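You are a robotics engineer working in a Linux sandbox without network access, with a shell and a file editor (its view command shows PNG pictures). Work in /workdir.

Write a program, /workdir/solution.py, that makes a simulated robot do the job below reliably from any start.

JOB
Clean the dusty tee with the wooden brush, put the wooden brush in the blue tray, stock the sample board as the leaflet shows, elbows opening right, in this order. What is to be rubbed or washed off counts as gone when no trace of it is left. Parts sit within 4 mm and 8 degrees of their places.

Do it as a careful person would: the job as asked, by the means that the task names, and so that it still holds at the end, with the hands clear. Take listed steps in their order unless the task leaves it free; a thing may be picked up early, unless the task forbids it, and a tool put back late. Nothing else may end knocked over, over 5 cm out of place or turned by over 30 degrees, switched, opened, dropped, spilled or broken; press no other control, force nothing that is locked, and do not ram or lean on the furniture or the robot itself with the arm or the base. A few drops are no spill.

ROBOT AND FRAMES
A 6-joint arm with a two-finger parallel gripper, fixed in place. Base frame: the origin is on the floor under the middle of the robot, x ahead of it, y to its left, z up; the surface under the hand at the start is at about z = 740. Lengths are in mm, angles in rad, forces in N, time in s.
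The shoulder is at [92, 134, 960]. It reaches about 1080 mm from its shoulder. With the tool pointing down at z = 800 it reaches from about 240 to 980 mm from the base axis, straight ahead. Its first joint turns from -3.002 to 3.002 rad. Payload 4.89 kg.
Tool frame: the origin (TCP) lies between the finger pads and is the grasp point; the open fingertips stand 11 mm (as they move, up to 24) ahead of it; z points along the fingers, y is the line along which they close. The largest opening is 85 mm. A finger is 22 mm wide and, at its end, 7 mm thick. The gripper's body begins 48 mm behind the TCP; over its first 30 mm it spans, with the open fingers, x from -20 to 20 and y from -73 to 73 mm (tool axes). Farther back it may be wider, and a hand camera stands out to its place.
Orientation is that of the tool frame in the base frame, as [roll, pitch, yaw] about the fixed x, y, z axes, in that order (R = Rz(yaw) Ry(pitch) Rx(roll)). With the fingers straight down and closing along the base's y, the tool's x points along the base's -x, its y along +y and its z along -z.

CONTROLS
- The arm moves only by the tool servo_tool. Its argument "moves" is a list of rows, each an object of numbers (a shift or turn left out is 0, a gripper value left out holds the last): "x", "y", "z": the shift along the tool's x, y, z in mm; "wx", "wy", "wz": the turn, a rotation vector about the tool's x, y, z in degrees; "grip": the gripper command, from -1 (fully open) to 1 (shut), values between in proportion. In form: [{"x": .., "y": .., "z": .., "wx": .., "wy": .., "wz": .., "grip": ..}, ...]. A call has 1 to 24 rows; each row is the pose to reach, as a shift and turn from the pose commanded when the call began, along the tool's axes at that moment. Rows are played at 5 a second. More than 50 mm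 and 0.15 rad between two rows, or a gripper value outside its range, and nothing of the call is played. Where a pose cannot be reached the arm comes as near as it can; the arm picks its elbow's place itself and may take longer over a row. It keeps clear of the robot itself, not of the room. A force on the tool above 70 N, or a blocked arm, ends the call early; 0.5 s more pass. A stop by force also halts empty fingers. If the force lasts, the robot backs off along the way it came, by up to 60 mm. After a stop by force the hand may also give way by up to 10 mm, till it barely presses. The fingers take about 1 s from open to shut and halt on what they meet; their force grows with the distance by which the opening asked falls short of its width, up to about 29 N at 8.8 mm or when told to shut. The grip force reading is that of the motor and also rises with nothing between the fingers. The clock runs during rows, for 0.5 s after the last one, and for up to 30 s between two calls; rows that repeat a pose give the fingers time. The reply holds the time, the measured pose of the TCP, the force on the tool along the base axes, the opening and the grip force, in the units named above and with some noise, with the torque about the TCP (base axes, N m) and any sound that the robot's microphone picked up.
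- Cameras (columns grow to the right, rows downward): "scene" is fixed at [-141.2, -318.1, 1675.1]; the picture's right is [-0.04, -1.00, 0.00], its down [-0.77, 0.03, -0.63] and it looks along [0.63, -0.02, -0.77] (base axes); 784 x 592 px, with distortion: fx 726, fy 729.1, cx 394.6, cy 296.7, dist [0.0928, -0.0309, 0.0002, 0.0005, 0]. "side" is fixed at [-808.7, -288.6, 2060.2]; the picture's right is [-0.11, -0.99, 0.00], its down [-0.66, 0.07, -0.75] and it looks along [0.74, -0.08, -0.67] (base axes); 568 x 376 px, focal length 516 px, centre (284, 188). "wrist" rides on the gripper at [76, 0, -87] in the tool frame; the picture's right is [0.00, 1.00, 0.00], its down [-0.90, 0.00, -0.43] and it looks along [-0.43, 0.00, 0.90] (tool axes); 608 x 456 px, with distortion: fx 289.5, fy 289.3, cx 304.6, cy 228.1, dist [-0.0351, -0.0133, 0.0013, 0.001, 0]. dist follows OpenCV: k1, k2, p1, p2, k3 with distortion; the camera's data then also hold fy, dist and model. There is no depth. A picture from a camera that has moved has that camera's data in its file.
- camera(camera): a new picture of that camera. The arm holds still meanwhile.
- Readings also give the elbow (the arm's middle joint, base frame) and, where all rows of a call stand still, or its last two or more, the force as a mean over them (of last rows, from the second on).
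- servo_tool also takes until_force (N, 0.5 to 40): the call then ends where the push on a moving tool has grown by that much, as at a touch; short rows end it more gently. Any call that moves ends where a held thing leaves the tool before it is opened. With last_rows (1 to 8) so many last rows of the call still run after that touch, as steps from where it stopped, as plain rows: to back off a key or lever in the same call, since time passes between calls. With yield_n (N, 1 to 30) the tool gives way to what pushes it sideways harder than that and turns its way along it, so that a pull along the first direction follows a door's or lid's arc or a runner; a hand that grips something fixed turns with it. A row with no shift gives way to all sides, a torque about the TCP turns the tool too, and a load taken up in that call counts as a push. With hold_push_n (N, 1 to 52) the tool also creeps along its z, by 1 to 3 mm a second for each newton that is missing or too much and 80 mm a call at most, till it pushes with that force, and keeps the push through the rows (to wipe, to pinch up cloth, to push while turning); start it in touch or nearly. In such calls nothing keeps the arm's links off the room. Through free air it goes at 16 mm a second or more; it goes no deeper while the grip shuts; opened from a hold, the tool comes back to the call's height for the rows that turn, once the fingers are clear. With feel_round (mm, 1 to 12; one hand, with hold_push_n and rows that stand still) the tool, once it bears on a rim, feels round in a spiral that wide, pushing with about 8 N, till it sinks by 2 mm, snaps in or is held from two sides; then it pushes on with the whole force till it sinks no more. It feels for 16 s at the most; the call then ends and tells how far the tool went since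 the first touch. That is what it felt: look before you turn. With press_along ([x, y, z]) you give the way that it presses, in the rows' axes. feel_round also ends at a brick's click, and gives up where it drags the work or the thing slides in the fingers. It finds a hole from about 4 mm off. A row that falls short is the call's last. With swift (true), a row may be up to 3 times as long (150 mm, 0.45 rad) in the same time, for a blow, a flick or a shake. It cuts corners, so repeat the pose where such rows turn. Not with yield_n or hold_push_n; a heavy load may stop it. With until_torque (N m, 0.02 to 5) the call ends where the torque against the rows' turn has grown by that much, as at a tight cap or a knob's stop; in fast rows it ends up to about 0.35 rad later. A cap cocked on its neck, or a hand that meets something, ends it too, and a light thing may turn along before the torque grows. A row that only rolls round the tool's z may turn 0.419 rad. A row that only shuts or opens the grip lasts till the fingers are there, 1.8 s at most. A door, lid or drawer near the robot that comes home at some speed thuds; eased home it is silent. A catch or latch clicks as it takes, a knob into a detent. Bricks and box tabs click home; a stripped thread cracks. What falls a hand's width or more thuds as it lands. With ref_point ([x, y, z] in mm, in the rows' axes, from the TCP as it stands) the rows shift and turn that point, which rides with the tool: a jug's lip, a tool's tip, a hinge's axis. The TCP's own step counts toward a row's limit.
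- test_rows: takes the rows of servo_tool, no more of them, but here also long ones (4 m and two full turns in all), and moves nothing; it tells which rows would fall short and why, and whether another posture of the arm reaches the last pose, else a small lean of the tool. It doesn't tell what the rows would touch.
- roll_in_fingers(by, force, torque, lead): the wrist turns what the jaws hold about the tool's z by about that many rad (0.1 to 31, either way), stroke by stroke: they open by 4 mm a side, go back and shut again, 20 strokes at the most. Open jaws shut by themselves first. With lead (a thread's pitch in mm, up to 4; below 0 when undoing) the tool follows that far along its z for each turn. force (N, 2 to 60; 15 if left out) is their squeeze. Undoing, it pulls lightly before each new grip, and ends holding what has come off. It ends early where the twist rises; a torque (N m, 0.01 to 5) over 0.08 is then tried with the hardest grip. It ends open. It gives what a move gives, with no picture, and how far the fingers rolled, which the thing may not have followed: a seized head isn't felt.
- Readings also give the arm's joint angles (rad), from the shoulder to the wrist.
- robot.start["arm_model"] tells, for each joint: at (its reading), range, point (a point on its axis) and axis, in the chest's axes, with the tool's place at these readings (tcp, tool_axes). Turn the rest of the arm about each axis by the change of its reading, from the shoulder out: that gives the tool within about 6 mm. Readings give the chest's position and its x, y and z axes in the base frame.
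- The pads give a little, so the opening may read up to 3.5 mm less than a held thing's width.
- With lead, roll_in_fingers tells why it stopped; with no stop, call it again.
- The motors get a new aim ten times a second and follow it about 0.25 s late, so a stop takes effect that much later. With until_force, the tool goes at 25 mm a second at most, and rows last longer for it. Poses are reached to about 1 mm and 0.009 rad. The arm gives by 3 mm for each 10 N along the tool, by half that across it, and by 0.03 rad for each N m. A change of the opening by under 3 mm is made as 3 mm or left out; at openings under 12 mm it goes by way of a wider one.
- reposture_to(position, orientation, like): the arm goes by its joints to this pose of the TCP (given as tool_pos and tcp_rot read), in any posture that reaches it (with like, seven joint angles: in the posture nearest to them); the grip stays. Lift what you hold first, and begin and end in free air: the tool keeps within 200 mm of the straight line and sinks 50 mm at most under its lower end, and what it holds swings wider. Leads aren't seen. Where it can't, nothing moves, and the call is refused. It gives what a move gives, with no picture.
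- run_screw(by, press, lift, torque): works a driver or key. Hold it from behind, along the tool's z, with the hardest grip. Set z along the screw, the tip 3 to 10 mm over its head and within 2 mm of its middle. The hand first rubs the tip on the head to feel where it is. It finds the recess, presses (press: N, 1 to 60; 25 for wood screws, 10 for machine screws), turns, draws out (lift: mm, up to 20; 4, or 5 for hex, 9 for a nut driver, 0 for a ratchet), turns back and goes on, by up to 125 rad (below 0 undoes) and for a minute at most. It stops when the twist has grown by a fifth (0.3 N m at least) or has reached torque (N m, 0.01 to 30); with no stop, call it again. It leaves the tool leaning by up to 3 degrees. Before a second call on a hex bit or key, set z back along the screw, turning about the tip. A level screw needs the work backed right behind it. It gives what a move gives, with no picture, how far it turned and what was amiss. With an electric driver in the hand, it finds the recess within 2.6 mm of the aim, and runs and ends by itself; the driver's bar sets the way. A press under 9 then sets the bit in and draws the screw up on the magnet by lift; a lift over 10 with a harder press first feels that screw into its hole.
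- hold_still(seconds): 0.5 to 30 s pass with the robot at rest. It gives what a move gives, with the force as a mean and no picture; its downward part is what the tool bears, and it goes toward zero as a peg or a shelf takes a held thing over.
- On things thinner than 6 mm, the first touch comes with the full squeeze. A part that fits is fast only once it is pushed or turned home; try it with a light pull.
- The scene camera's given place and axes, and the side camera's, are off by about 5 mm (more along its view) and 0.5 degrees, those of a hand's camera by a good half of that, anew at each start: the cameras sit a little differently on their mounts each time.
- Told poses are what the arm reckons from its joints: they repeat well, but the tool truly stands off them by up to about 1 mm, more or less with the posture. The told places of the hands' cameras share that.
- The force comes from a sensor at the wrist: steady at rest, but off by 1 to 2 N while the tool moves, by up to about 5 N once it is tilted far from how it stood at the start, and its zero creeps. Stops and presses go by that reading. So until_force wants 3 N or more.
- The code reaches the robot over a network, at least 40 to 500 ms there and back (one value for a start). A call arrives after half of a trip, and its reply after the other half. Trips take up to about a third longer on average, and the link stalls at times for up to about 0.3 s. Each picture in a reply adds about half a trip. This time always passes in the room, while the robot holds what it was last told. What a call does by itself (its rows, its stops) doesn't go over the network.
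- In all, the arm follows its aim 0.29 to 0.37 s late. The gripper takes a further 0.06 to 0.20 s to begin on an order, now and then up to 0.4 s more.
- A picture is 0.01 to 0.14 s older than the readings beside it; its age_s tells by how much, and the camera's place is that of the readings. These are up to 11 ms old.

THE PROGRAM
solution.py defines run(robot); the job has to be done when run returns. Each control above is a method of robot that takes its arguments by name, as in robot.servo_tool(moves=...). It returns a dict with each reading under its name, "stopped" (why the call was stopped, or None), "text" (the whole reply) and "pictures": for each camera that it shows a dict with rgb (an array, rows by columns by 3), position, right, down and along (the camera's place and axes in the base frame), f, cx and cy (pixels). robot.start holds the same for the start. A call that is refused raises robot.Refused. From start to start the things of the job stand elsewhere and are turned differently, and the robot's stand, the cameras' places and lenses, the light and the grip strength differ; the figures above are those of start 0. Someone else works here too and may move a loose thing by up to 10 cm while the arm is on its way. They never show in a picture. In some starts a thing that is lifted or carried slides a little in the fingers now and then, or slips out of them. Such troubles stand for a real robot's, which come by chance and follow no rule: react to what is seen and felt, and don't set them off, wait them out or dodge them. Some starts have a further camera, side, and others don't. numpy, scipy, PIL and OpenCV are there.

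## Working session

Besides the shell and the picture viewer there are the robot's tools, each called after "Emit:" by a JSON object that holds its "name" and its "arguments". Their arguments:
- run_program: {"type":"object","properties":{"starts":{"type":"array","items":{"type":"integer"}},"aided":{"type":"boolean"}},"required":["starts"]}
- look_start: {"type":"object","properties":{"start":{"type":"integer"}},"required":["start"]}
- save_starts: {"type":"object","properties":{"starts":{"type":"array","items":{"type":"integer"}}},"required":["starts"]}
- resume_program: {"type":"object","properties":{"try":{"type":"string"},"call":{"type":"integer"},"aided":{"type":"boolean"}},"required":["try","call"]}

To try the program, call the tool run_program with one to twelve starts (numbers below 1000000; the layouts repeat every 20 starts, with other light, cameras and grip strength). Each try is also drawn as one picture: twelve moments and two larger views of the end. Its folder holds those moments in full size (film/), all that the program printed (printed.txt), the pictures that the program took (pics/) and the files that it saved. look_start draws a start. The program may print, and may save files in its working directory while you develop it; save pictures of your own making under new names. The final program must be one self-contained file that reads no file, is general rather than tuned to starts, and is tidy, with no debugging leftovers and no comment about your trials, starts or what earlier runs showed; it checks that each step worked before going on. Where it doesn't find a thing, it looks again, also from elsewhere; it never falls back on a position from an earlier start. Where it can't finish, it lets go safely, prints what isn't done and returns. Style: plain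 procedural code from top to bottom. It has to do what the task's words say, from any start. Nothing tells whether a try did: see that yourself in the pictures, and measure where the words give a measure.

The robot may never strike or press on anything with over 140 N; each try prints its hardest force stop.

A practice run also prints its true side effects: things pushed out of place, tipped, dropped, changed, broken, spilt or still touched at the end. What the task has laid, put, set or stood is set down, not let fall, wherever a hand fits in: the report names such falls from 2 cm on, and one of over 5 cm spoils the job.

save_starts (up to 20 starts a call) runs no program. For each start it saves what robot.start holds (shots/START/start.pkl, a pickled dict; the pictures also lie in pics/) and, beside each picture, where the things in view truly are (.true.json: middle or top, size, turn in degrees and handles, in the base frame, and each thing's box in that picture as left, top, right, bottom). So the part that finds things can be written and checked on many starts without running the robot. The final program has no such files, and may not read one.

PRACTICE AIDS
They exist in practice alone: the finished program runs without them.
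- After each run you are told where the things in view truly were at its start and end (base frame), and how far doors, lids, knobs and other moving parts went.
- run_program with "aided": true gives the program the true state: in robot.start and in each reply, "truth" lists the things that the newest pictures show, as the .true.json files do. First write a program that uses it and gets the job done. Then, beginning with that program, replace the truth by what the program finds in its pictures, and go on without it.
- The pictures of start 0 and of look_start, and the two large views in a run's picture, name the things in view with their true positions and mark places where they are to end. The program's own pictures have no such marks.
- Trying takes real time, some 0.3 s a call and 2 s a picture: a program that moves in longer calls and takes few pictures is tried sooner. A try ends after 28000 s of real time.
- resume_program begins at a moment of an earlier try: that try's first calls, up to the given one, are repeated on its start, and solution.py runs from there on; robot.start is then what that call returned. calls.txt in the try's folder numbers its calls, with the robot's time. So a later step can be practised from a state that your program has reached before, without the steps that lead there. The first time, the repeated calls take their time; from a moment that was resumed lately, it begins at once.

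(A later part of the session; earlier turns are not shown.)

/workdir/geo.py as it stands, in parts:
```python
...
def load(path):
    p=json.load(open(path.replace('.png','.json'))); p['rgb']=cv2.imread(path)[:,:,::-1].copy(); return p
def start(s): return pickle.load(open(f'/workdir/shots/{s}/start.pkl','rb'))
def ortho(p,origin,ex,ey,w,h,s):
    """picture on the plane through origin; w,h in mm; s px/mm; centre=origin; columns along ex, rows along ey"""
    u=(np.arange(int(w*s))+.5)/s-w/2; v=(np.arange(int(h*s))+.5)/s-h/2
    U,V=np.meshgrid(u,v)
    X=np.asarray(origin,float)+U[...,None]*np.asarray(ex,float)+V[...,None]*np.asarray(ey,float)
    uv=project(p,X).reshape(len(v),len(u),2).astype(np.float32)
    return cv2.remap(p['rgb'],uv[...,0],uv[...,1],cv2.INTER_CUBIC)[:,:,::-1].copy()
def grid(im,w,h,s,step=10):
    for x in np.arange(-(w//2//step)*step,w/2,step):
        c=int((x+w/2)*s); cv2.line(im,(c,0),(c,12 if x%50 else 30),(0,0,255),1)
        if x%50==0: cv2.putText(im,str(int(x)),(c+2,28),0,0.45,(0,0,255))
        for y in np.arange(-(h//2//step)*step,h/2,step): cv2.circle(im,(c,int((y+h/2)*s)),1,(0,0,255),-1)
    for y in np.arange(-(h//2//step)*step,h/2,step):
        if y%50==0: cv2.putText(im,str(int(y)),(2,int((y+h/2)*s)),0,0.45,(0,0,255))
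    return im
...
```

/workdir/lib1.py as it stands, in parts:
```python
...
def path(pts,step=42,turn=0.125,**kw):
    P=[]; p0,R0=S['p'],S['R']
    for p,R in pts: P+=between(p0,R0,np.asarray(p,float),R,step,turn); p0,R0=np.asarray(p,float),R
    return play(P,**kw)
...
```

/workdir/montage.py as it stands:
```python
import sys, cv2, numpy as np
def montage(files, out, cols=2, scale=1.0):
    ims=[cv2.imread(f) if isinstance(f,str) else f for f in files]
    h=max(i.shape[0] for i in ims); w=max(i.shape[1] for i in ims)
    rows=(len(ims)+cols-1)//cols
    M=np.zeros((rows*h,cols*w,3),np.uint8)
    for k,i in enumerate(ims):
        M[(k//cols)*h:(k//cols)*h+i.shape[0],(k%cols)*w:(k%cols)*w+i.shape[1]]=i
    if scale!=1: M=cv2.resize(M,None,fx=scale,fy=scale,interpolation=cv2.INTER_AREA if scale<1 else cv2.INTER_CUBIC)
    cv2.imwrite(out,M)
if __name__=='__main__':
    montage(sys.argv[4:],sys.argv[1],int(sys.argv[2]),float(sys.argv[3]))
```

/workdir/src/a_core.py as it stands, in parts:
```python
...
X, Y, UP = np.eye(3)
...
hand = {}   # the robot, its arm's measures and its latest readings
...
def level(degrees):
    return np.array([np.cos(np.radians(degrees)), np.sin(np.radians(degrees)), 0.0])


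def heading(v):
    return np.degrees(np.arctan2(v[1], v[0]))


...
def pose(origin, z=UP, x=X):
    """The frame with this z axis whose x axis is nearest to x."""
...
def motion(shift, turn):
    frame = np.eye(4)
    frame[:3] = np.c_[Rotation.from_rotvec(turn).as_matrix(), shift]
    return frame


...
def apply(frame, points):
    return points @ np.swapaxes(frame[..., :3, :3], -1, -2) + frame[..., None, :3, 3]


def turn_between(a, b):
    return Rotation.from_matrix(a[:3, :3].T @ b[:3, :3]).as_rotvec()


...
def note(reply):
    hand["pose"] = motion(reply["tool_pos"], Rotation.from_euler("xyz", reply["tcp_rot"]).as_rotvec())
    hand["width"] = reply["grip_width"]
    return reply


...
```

View /workdir/v/a.png

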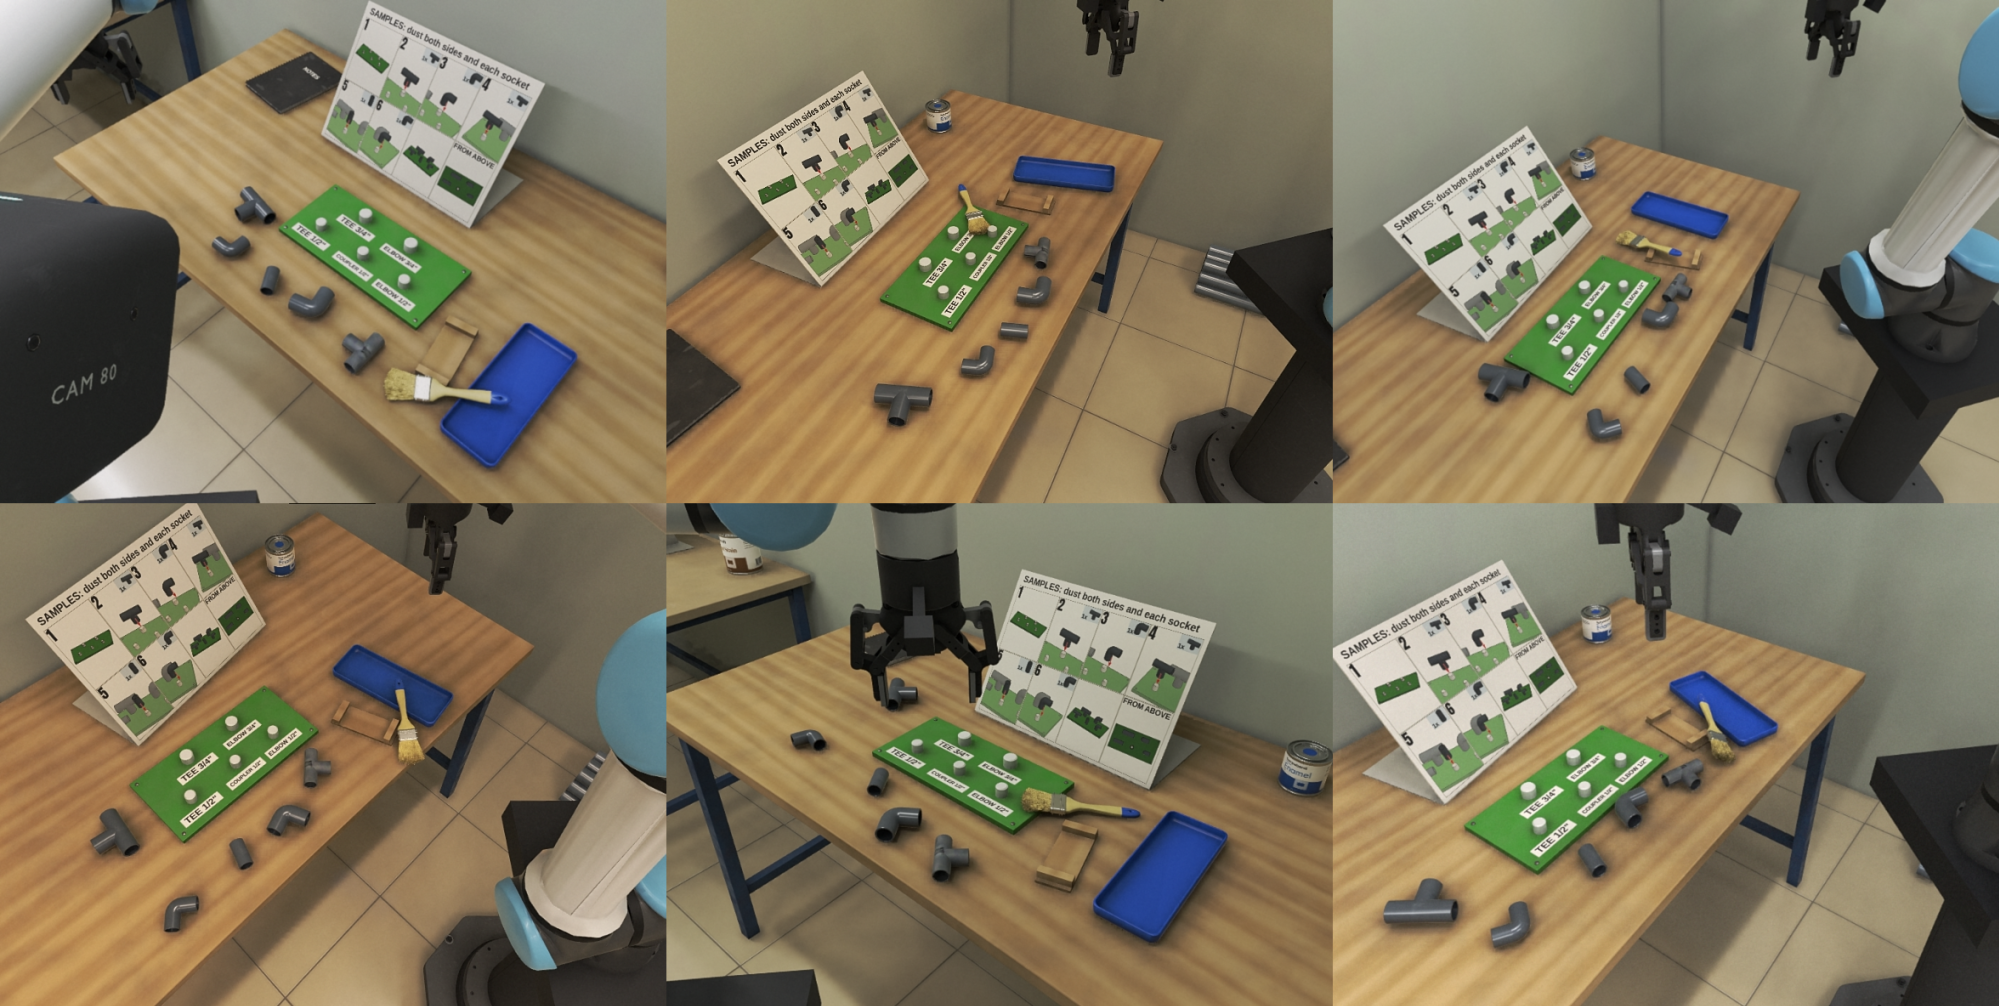

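```bash
cd /workdir && python montage.py v/a.png 4 0.8 $(ls runs/039_start2/pics/*wrist.png | sed -n 2,21p)
```

```text
(no output)
```

View /workdir/v/a.png

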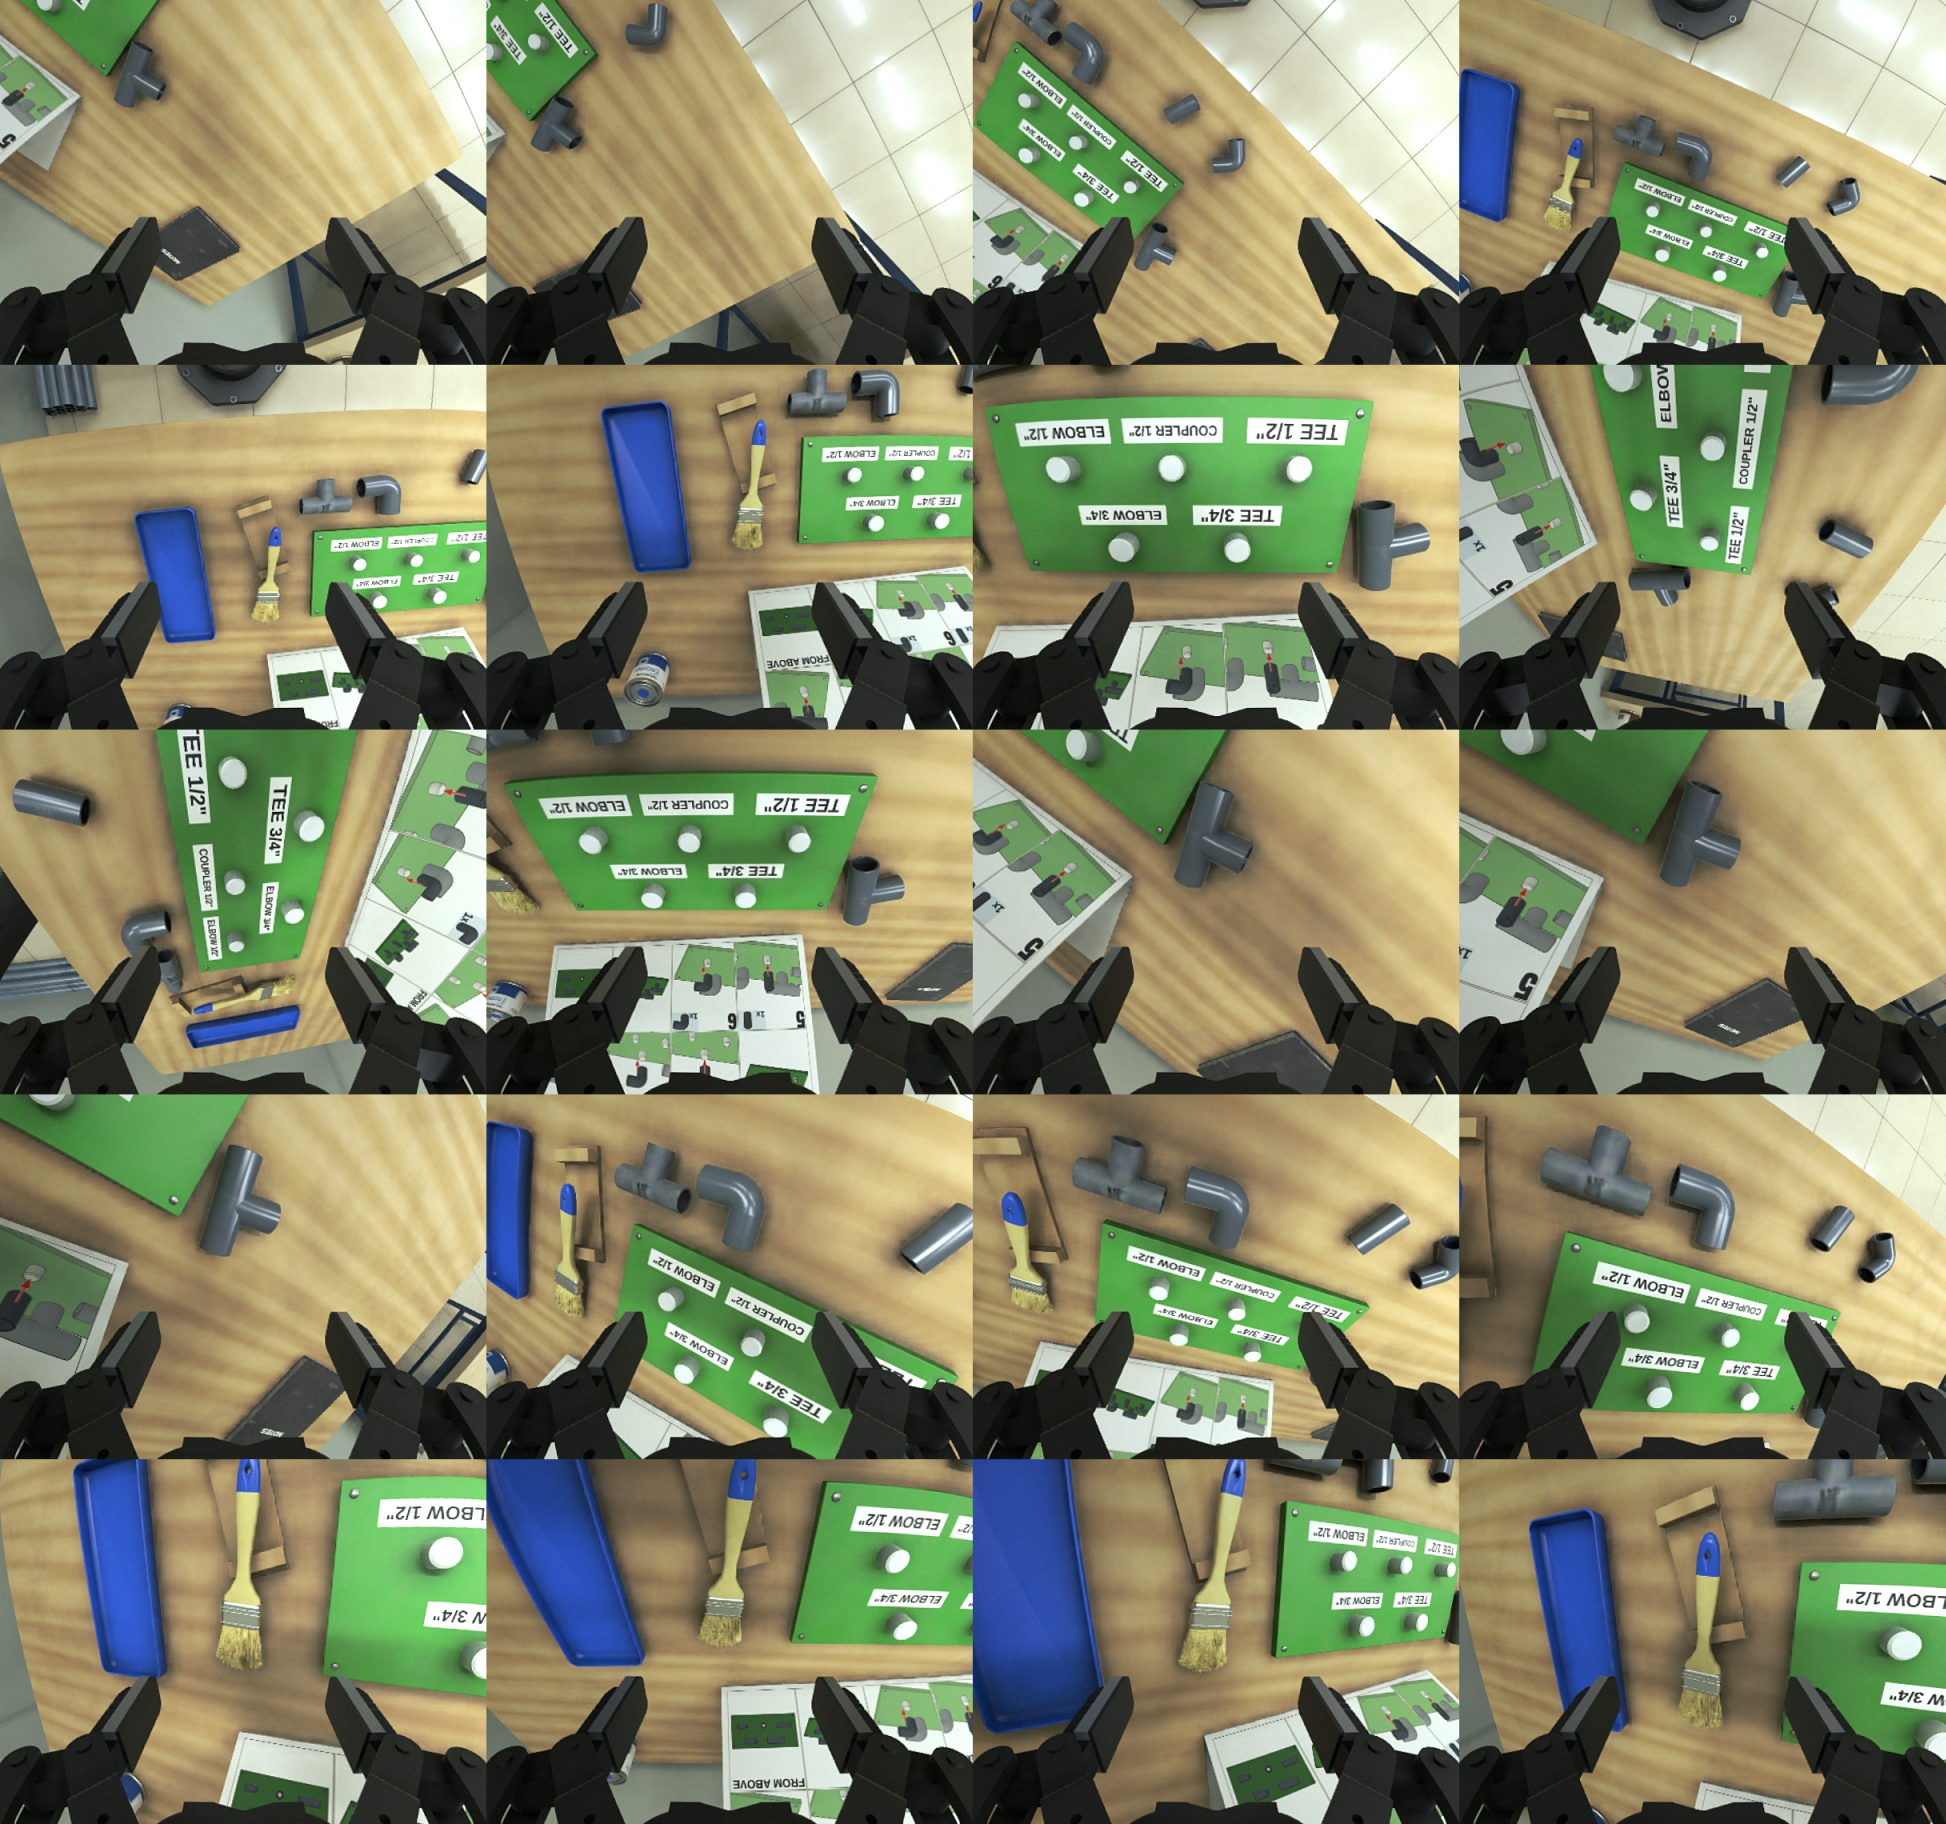

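```bash
cd /workdir
cat > t1.py <<'E'
from geo import *
for s in range(20):
    st=start(s); p=st['pictures']['wrist']; R=Rot.from_euler('xyz',st['tcp_rot']).as_matrix()
    print(s,((np.array(p['position'])-st['tool_pos'])@R).round(1),(np.array(p['along'])@R).round(3),p['rgb'].shape,round(p['f']),round(p['cx']),round(p['cy']),np.round(p.get('dist',[0])[:2],3),list(st['pictures']),np.round(st['tool_pos']),np.round(st['tcp_rot'],1))
E
python t1.py; python - <<'E'
import sys; sys.path.insert(0,'/workdir')
import glob,cv2
from montage import montage
fs=[]
for s in range(20):
    d=glob.glob(f'/workdir/runs/0[34][90]_start{s}')[0]
    fs.append(cv2.imread(sorted(glob.glob(d+'/pics/*wrist.png'))[7])[:360])
montage(fs,'/workdir/v/a.png',4,0.8)
E
```

```text
0 [ 76.2  -0.9 -86.7] [-0.429  0.001  0.903] (456, 608, 3) 290 305 228 [-0.035 -0.013] ['scene', 'wrist', 'side'] [6.300e+02 1.000e+00 1.118e+03] [-3.1  0.  -3.1]
1 [ 75.5   0.4 -86.8] [-0.429 -0.001  0.903] (456, 608, 3) 290 305 228 [-0.035 -0.013] ['scene', 'wrist', 'side'] [ 421. -407. 1156.] [ 3.1  0.  -3.1]
2 [ 77.1  -0.2 -87. ] [-0.43  -0.002  0.903] (456, 608, 3) 290 305 228 [-0.035 -0.013] ['scene', 'wrist', 'side'] [ 148. -414. 1187.] [-3.1  0.  -3.1]
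3 [ 76.7  -0.7 -86.8] [-0.43   0.002  0.903] (456, 608, 3) 290 305 228 [-0.035 -0.013] ['scene', 'wrist', 'side'] [ 322. -486. 1094.] [3.1 0.  3.1]
4 [ 77.2  -0.3 -86.5] [-0.432 -0.001  0.902] (456, 608, 3) 290 305 228 [-0.035 -0.013] ['scene', 'wrist', 'side'] [ 254. -368. 1113.] [3.1 0.  3.1]
5 [ 77.1   0.4 -86.9] [-0.429  0.002  0.903] (456, 608, 3) 290 305 228 [-0.035 -0.013] ['scene', 'wrist', 'side'] [ 580.  -79. 1174.] [ 3.1  0.  -3.1]
6 [ 77.2  -0.3 -86.6] [-0.429  0.001  0.903] (456, 608, 3) 290 305 228 [-0.035 -0.013] ['scene', 'wrist', 'side'] [ 339. -309. 1136.] [-3.1  0.   3.1]
7 [ 76.8   0.7 -86.5] [-0.43   0.     0.903] (456, 608, 3) 290 305 228 [-0.035 -0.013] ['scene', 'wrist', 'side'] [ 399. -384. 1142.] [3.1 0.  3.1]
8 [ 76.5   0.4 -86.4] [-0.43  -0.001  0.903] (456, 608, 3) 290 305 228 [-0.035 -0.013] ['scene', 'wrist', 'side'] [ 535. -163. 1110.] [-3.1  0.  -3.1]
9 [ 76.4   0.4 -86.8] [-0.43  -0.001  0.903] (456, 608, 3) 290 305 228 [-0.035 -0.013] ['scene', 'wrist', 'side'] [ 441. -398. 1174.] [3.1 0.  3.1]
10 [ 75.6   0.9 -86.7] [-0.429  0.     0.903] (456, 608, 3) 290 305 228 [-0.035 -0.013] ['scene', 'wrist', 'side'] [ 578.   -9. 1195.] [ 3.1  0.  -3.1]
11 [ 76.1   0.6 -86.7] [-0.431 -0.001  0.902] (456, 608, 3) 290 305 228 [-0.035 -0.013] ['scene', 'wrist', 'side'] [ 133. -537. 1105.] [-3.1  0.  -3.1]
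12 [ 75.9  -0.8 -86.6] [-0.43   0.001  0.903] (456, 608, 3) 290 305 228 [-0.035 -0.013] ['scene', 'wrist', 'side'] [ 559.  -20. 1135.] [3.1 0.  3.1]
13 [ 76.7   0.9 -86.8] [-0.43  -0.     0.903] (456, 608, 3) 290 305 228 [-0.035 -0.013] ['scene', 'wrist', 'side'] [ 542.   -0. 1183.] [-3.1  0.  -3.1]
14 [ 77.2   0.2 -86.8] [-0.43  -0.     0.903] (456, 608, 3) 290 305 228 [-0.035 -0.013] ['scene', 'wrist', 'side'] [ 399. -376. 1166.] [3.1 0.  3.1]
15 [ 76.   -1.1 -86.6] [-0.43  -0.001  0.903] (456, 608, 3) 290 305 228 [-0.035 -0.013] ['scene', 'wrist', 'side'] [ 430.  199. 1187.] [ 3.1  0.  -3.1]
16 [ 76.    0.6 -86.8] [-0.431  0.     0.902] (456, 608, 3) 290 305 228 [-0.035 -0.013] ['scene', 'wrist', 'side'] [ 308. -321. 1169.] [3.1 0.  3.1]
17 [ 76.6   0.7 -86.4] [-0.43   0.     0.903] (456, 608, 3) 290 305 228 [-0.035 -0.013] ['scene', 'wrist', 'side'] [ 532. -178. 1147.] [-3.1  0.   3.1]
18 [ 75.4   0.5 -86.9] [-0.43  -0.     0.903] (456, 608, 3) 290 305 228 [-0.035 -0.013] ['scene', 'wrist', 'side'] [ 562.   57. 1168.] [-3.1  0.  -3.1]
19 [ 76.3   0.5 -86.7] [-0.432  0.001  0.902] (456, 608, 3) 290 305 228 [-0.035 -0.013] ['scene', 'wrist', 'side'] [ 631.   98. 1123.] [-3.1  0.  -3.1]
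```

View /workdir/v/a.png

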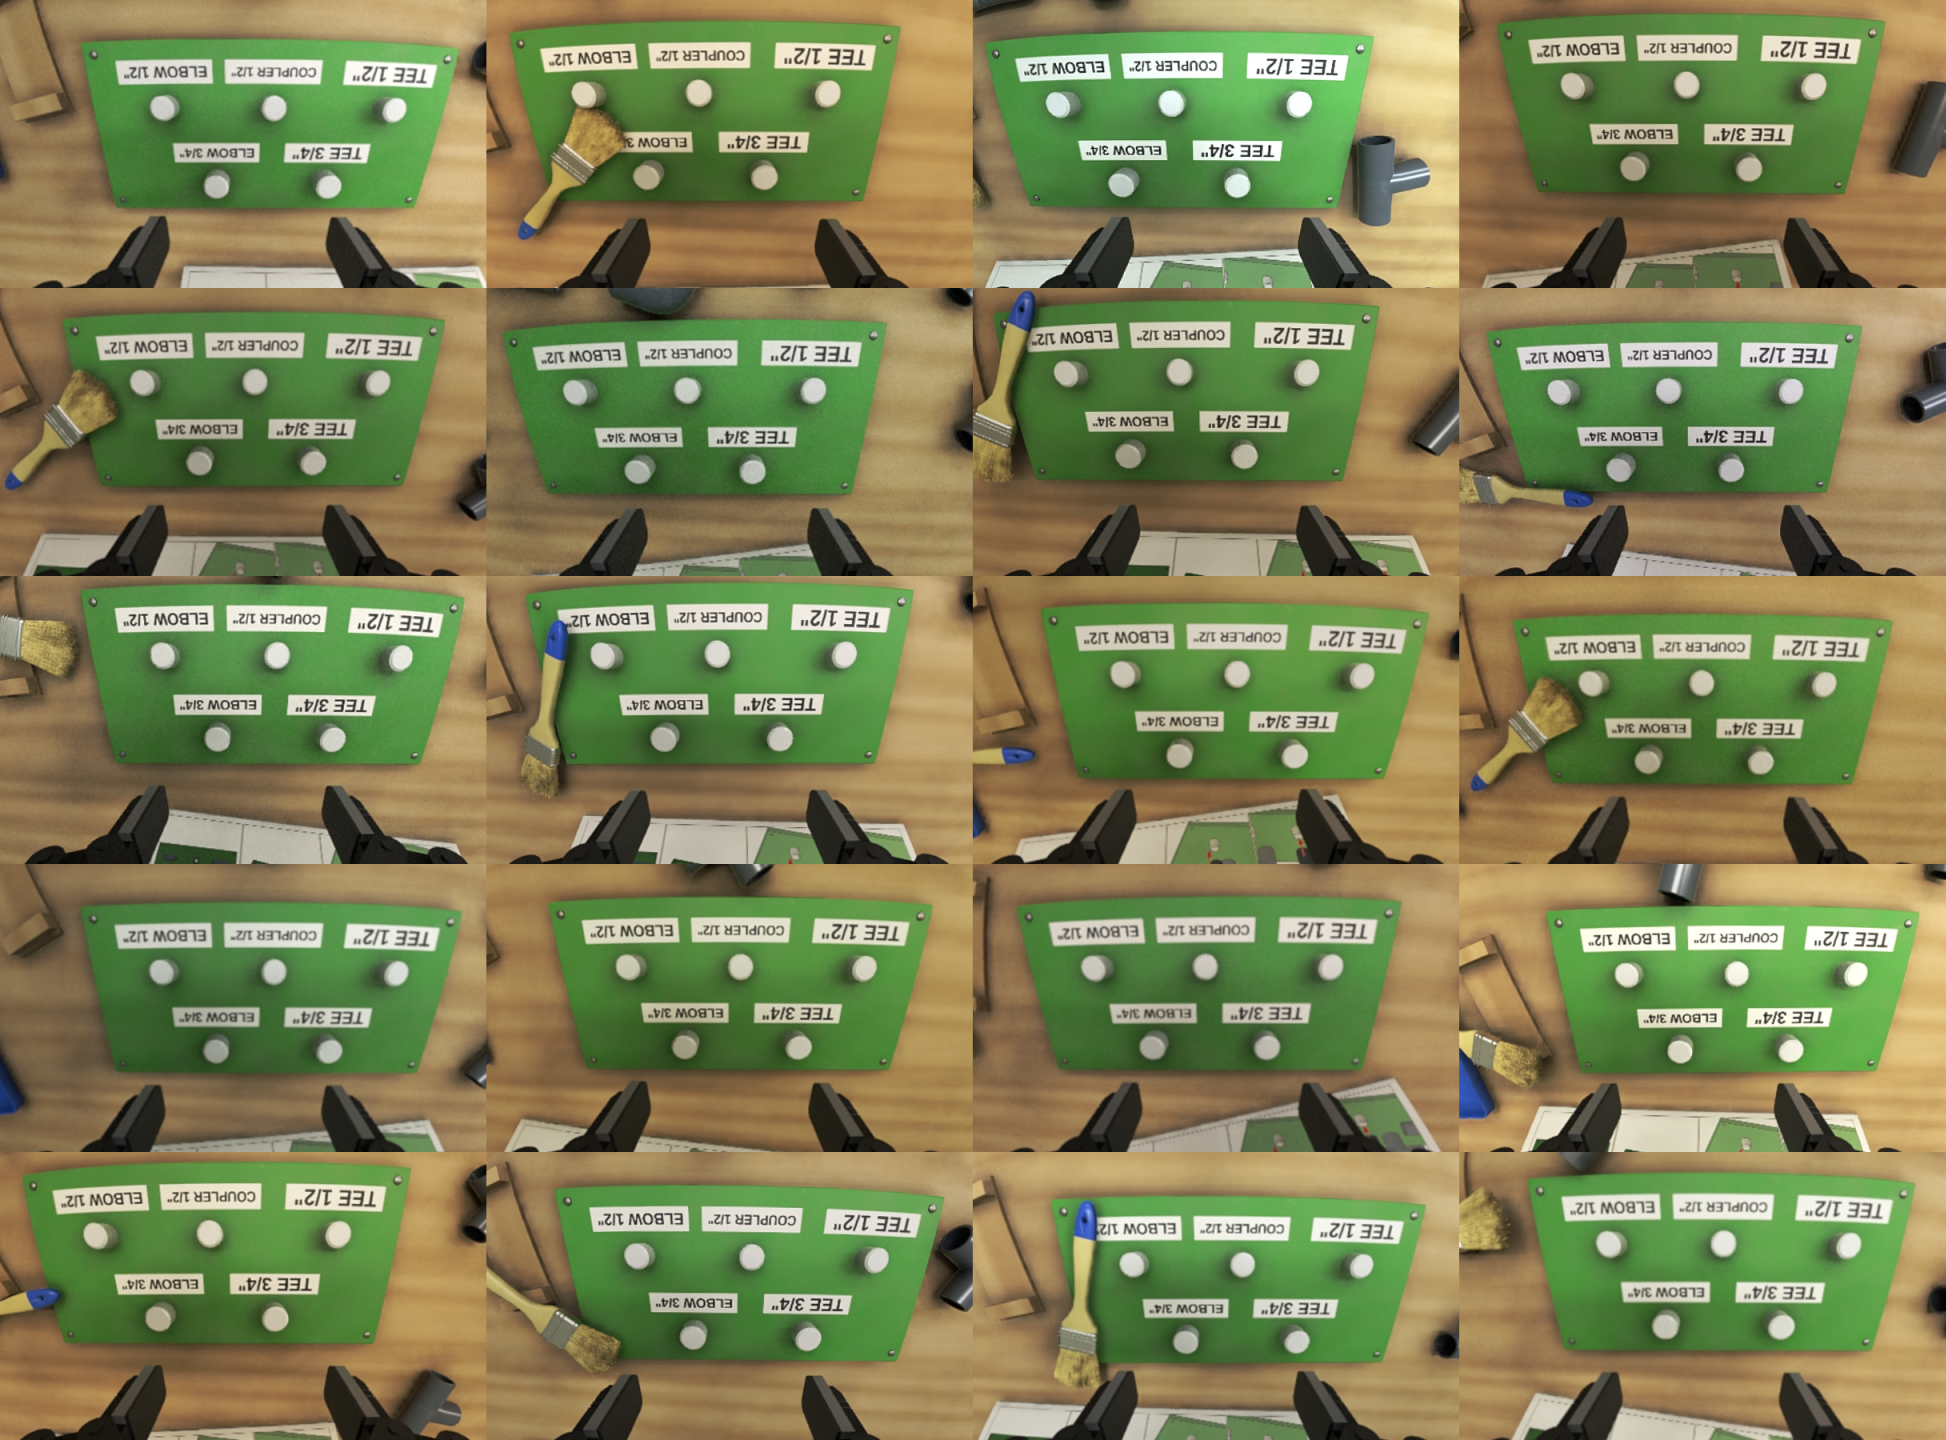

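```bash
cd /workdir && cat > t1.py <<'E'
from geo import *
import glob
from montage import montage
fs=sorted(glob.glob('runs/039_start0/pics/*wrist.png'))
r=np.array([-1,-1,0])/2**.5; b=np.array([1,-1,0])/2**.5
p=load(fs[7]); a=grid(ortho(p,np.array([608.7,-394.5,752])+b*30,r,-b,400,220,4),400,220,4)
p=load(fs[17]); t=json.load(open('runs/039_start0/seen.json'))['wooden brush']; y=np.radians(t['yaw']); e=np.array([np.cos(y),np.sin(y),0])
montage([a],'v/a.png',1)
E
python t1.py
```

```text
(no output)
```

View /workdir/v/a.png

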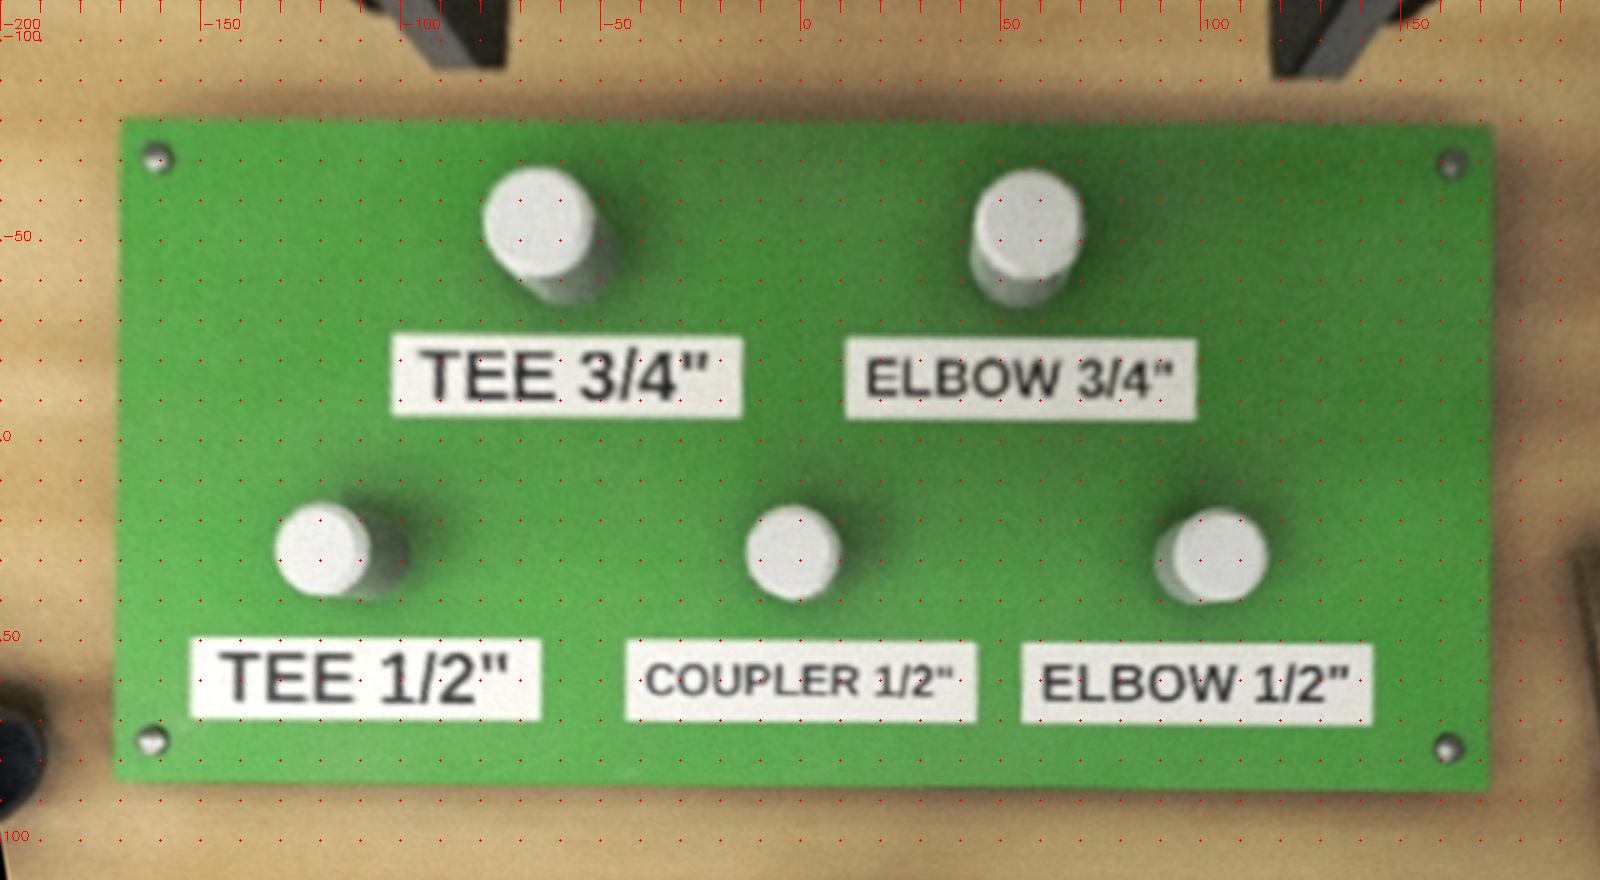

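```bash
cd /workdir && cat > src/b_shapes.py <<'E'


# ---------------------------------------------------------------- what the things look like
# A shape lists its convex pieces, as corner points, under their colours.

def block(xs, ys, zs):
    return np.array([[x, y, z] for x in xs for y in ys for z in zs], float)


def ring(centre, axis, radius, other=None):
    """An oval round an axis in the x-z plane, with this radius along y and the other across."""
    turns = np.linspace(0, 2 * np.pi, 20, endpoint=False)
    flat = np.c_[radius * np.cos(turns), (other or radius) * np.sin(turns), 0 * turns]
    return apply(pose(centre, axis, Y), flat)


def tube(*rings):
    return [np.r_[a, b] for a, b in zip(rings, rings[1:])]


def fitting(kind, radius, arm):
    """The origin lies where the legs meet, the leg for the peg points down and the others lie along x."""
    mouth = ring(-UP * arm, UP, radius)
    if kind == "coupler":
        return tube(mouth, ring(UP * arm, UP, radius))
    if kind == "tee":
        return tube(mouth, ring(0 * UP, UP, radius)) + tube(ring(-X * arm, X, radius), ring(X * arm, X, radius))
    bend = 1.2 * radius
    turns = np.linspace(0, np.pi / 2, 5)
    bent = [ring(bend * (X * (1 - c) - UP * (1 - s)), UP * c + X * s, radius)
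            for c, s in zip(np.cos(turns), np.sin(turns))]
    return tube(mouth, *bent, ring(X * arm, X, radius))


# The parts in the leaflet's order: kind, radius, length of a leg, and their peg's place on the board.
PARTS = {"large tee": ("tee", 16.2, 46.3, (-60.0, 50.0)),
         "large elbow": ("elbow", 16.2, 46.3, (55.0, 50.0)),
         "dusty tee": ("tee", 13.4, 39.1, (-110.0, -27.0)),
         "coupler": ("coupler", 13.4, 25.5, (0.0, -27.0)),
         "small elbow": ("elbow", 13.4, 39.1, (100.0, -27.0))}
PEG_HEIGHT, BOARD_THICKNESS = 16.0, 12.0

SHAPES = {name: {"grey": fitting(*part[:3])} for name, part in PARTS.items()}
SHAPES["board"] = {"green": [block((-172, 172), (-83, 83), (-BOARD_THICKNESS, 0))], "not green": []}
for _, radius, _, (x, y) in PARTS.values():
    SHAPES["board"]["not green"] += [
        np.vstack([ring([x, y, z], UP, radius - less) for z, less in ((0, 3), (PEG_HEIGHT - 2, 3), (PEG_HEIGHT, 4.5))]),
        block((x - 44, x + 44), (y - radius - 28, y - radius - 8), [0])]
E
cat > src/c_vision.py <<'E'


# ---------------------------------------------------------------- pictures

def take_in(picture, on_hand):
    lens = np.array([[picture["f"], 0, picture["cx"]], [0, picture.get("fy", picture["f"]), picture["cy"]], [0, 0, 1]])
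    rgb = cv2.undistort(picture["rgb"].astype(np.float32), lens, np.array(picture.get("dist", [0.0] * 5)))
    view = {"lens": lens, "rgb": cv2.GaussianBlur(rgb, (0, 0), 0.7) + 1, "on hand": on_hand,
            "frame": pose(picture["position"], picture["along"], np.array(picture["right"]))}
    view["clear"] = np.zeros(rgb.shape[:2], np.uint8)
    view["clear"][3:-3, 3:-3] = 1
    return view


def camera_of(view):
    return view["frame"] @ hand["camera error"] if view["on hand"] else view["frame"]


def project(view, points):
    camera = camera_of(view)
    rays = (points - camera[:3, 3]) @ camera[:3, :3] @ view["lens"].T
    return rays[..., :2] / np.maximum(rays[..., 2:], 5)


def sample(image, pixels, order=1):
    return map_coordinates(image, [pixels[..., 1], pixels[..., 0]], order=order)


def paint(canvas, pixels, value):
    cv2.fillConvexPoly(canvas, cv2.convexHull(np.round(pixels * 8).astype(np.int32)), value, shift=3)


def mask(view, colour):
    red, green, blue = np.moveaxis(view["rgb"] / hand["white"], -1, 0)
    if colour.startswith("not "):
        return ~mask(view, colour[4:])
    if colour == "green":
        return green > 1.2 * np.maximum(red, blue)


def distance_map(view, colour):
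    """How far each pixel lies outside the patches of a colour; inside them it is negative."""
    if colour not in view:
        inside = mask(view, colour).astype(np.uint8)
        away = [cv2.distanceTransform(m, cv2.DIST_L2, cv2.DIST_MASK_PRECISE) for m in (1 - inside, inside)]
        view[colour] = cv2.GaussianBlur(np.clip(away[0] - away[1] + inside - 0.5, -40, 40), (0, 0), 0.8)
    return view[colour]


def outline(pieces, frame, view):
    """The points of some pieces that lie on their joint outline in a view, as far as that can be seen."""
    canvas, points = np.zeros_like(view["clear"]), []
    for piece in pieces:
        pixels = project(view, apply(frame, piece))
        paint(canvas, pixels, 1)
        order = cv2.convexHull(pixels.astype(np.float32), returnPoints=False).ravel()
        corners = piece[np.r_[order, order[0]]]
        way = np.r_[0, np.cumsum(np.linalg.norm(np.diff(corners, axis=0), axis=1))]
        points.append(np.stack([np.interp(np.arange(1, way[-1], 2.5), way, c) for c in corners.T], -1))
    points = np.vstack(points)
    rim = view["clear"] & (1 - cv2.erode(canvas, np.ones((3, 3))))
    return points[sample(rim, project(view, apply(frame, points)), 0) > 0]
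E
cat > dev.py <<'E'
import glob, json, time, sys
import numpy as np, cv2
from geo import load, start
from montage import montage
src=''.join(open(f).read() for f in sorted(glob.glob('/workdir/src/*.py')))
exec(compile(src,'built','exec'))
open('/workdir/v/built.py','w').write(src)
def folder(s): return glob.glob(f'/workdir/runs/0[34][90]_start{s}')[0]
MOUNTS={}
def views_of(s,idx):
    fs=sorted(glob.glob(folder(s)+'/pics/*wrist.png'))[1:]
    if s not in MOUNTS:
        st=start(s); note(st); p=st['pictures']['wrist']; MOUNTS[s]=np.linalg.inv(hand['pose'])@pose(p['position'],p['along'],np.array(p['right']))
    out=[]
    for i in idx:
        if i>=len(fs): continue
        p=load(fs[i]); hand['pose']=pose(p['position'],p['along'],np.array(p['right']))@np.linalg.inv(MOUNTS[s]); hand['width']=85.
        out.append(take_in(p,True))
    return out
def truth_of(s): return json.load(open(folder(s)+'/seen.json'))
hand.update({'camera error':np.eye(4),'white':np.ones(3)})
E
cat > t1.py <<'E'
from dev import *
import pickle
# rough board poses
res={}
for s in range(20):
    vs=views_of(s,[6,7,8,9]); v=vs[0]
    for w in vs: w['clear'][265:]=0
    hand['camera error']=np.eye(4)
    m=mask(v,'green').astype(np.uint8); n,lab,st,c=cv2.connectedComponentsWithStats(m); k=1+st[1:,4].argmax()
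    yy,xx=np.nonzero(lab==k); cam=camera_of(v); d=np.c_[xx,yy,np.ones(len(xx))]@np.linalg.inv(v['lens']).T@cam[:3,:3].T
    P=cam[:3,3]+d*((752-cam[2,3])/d[:,2])[:,None]; R=pose([0,0,0],UP,level(-135))[:3,:3]; q=P@R
    c=(np.percentile(q,.2,0)+np.percentile(q,99.8,0))/2
    B=pose(R@c,UP,level(-135))
    for it,sc in enumerate((3,1.5,.7,.5)):
        O=[(w,col,outline(p,B,w)) for w in vs for col,p in SHAPES['board'].items()]
        E0=hand['camera error']
        def f(x):
            hand['camera error']=E0@motion(x[3:6],x[6:9]/200); F=B@motion([x[0],x[1],0],UP*x[2]/200)
            return np.concatenate([sample(distance_map(w,col),project(w,apply(F,p)))-x[9+(col=='green')] for w,col,p in O])
        r=least_squares(f,np.zeros(11),loss='cauchy',f_scale=sc,diff_step=None,jac='2-point',x_scale=1,max_nfev=15)
        e=f(r.x); B=B@motion([r.x[0],r.x[1],0],UP*r.x[2]/200)
    E=hand['camera error']; M=MOUNTS[s]@E
    print(s,B[:2,3].round(1),round(heading(B[:3,0]),2),'err',E[:3,3].round(1),np.degrees(turn_between(np.eye(4),E)).round(2),'mount',M[:3,3].round(1),'grow',r.x[9:].round(2),'mad',np.median(abs(e)).round(2))
    res[s]=(B,E)
pickle.dump(res,open('v/board0.pkl','wb'))
E
time python t1.py
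```

```text
0 [ 627.1 -416.7] -135.07 err [-2.1 -0.1 -0.4] [-0.28  0.13 -0.25] mount [ 76.4  -3.  -87. ] grow [-0.29  0.13] mad 0.7
1 [ 699.1 -415.3] -135.07 err [-0.8 -0.5  4. ] [-0.33 -0.02 -0.01] mount [ 74.2  -0.4 -83. ] grow [-0.87 -1.02] mad 0.49
2 [ 697.4 -274.6] -135.35 err [ 0.4 -0.1  5.7] [-0.47  0.08  0.01] mount [ 74.8   0.2 -81.8] grow [ 0.18 -1.14] mad 0.78
3 [ 698.  -345.4] -135.11 err [ 0.   0.5 -0.5] [-0.2  -0.3  -0.19] mount [ 76.5  -0.7 -87.4] grow [-0.81 -0.43] mad 0.65
4 [ 627.9 -415.4] -135.09 err [-0.1  0.3 -1.2] [-0.18  0.06 -0.08] mount [ 77.4  -0.4 -87.7] grow [-0.65  0.35] mad 0.74
5 [ 698.3 -274.1] -134.91 err [ 1.4 -0.5  2. ] [-0.05 -0.04  0.16] mount [ 76.7   1.9 -84.9] grow [-0.23 -0.98] mad 0.79
6 [ 733.  -380.9] -135.25 err [-0.7 -0.4  0.1] [-0.51 -0.09 -0.11] mount [ 77.5  -1.  -86.3] grow [-0.55 -0.09] mad 0.73
7 [ 628.1 -415.2] -134.91 err [ 0.2  0.3 -2.5] [ 0.12 -0.13 -0.01] mount [ 77.6   0.9 -88.9] grow [-0.28  0.32] mad 0.69
8 [ 734.5 -310. ] -134.95 err [-0.8  1.6 -2.1] [-0.9  -0.04  0.02] mount [ 75.9  -0.4 -89. ] grow [-0.22 -0.06] mad 0.68
9 [ 698.8 -415.9] -134.85 err [ 0.4  0.3 -0.5] [-0.55  0.31  0.16] mount [ 76.4   0.8 -87.4] grow [-0.41 -0.05] mad 0.67
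10 [ 663.4 -238.3] -134.93 err [0.2 0.7 1.1] [-0.58  0.08  0.21] mount [ 74.5   1.1 -86. ] grow [-0.53 -0.58] mad 0.55
11 [ 735.1 -450.8] -134.96 err [-1.3 -1.2 -0.9] [ 0.21 -0.02  0.03] mount [ 77.6  -0.7 -87. ] grow [-0.67  0.34] mad 0.78
12 [ 663.5 -452.3] -134.81 err [ 0.2 -1.5  0.2] [ 0.01 -0.   -0.04] mount [ 77.2  -0.6 -85.8] grow [-0.34 -0.  ] mad 0.75
13 [ 734.2 -379.8] -135.13 err [ 0.2 -0.   1.2] [-0.12 -0.06 -0.32] mount [ 76.2   1.  -85.6] grow [-0.51 -0.22] mad 0.7
14 [ 591.8 -380.5] -135.0 err [-0.8 -0.6  0.1] [-0.08 -0.17 -0.17] mount [ 77.6  -0.6 -86.4] grow [-0.68  0.13] mad 0.75
15 [ 698.7 -275.8] -134.83 err [ 1.8 -0.6 -1.2] [0.03 0.4  0.06] mount [ 77.    0.7 -87.4] grow [-0.28  0.44] mad 0.75
16 [ 699.4 -344.2] -135.03 err [ 0.7  0.6 -0. ] [-0.42 -0.16 -0.27] mount [ 75.5   1.2 -87. ] grow [-0.64 -0.59] mad 0.61
17 [ 698.8 -344.6] -135.04 err [ 2.8 -1.4  2.6] [-0.02  0.57 -0.16] mount [ 76.8   3.5 -83.4] grow [-0.34 -1.06] mad 0.76
18 [ 594.2 -379.9] -135.07 err [-0.  -0.9 -0.4] [-0.02  0.35  0.08] mount [ 76.4   0.4 -86.9] grow [-0.35 -0.01] mad 0.8
19 [ 663.9 -380.3] -135.02 err [ 0.3 -0.9  0.3] [ 0.06  0.13 -0.01] mount [ 77.    0.8 -86.1] grow [-0.54 -0.16] mad 0.7
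real	0m10.007s
user	0m18.929s
sys	0m0.258s
```

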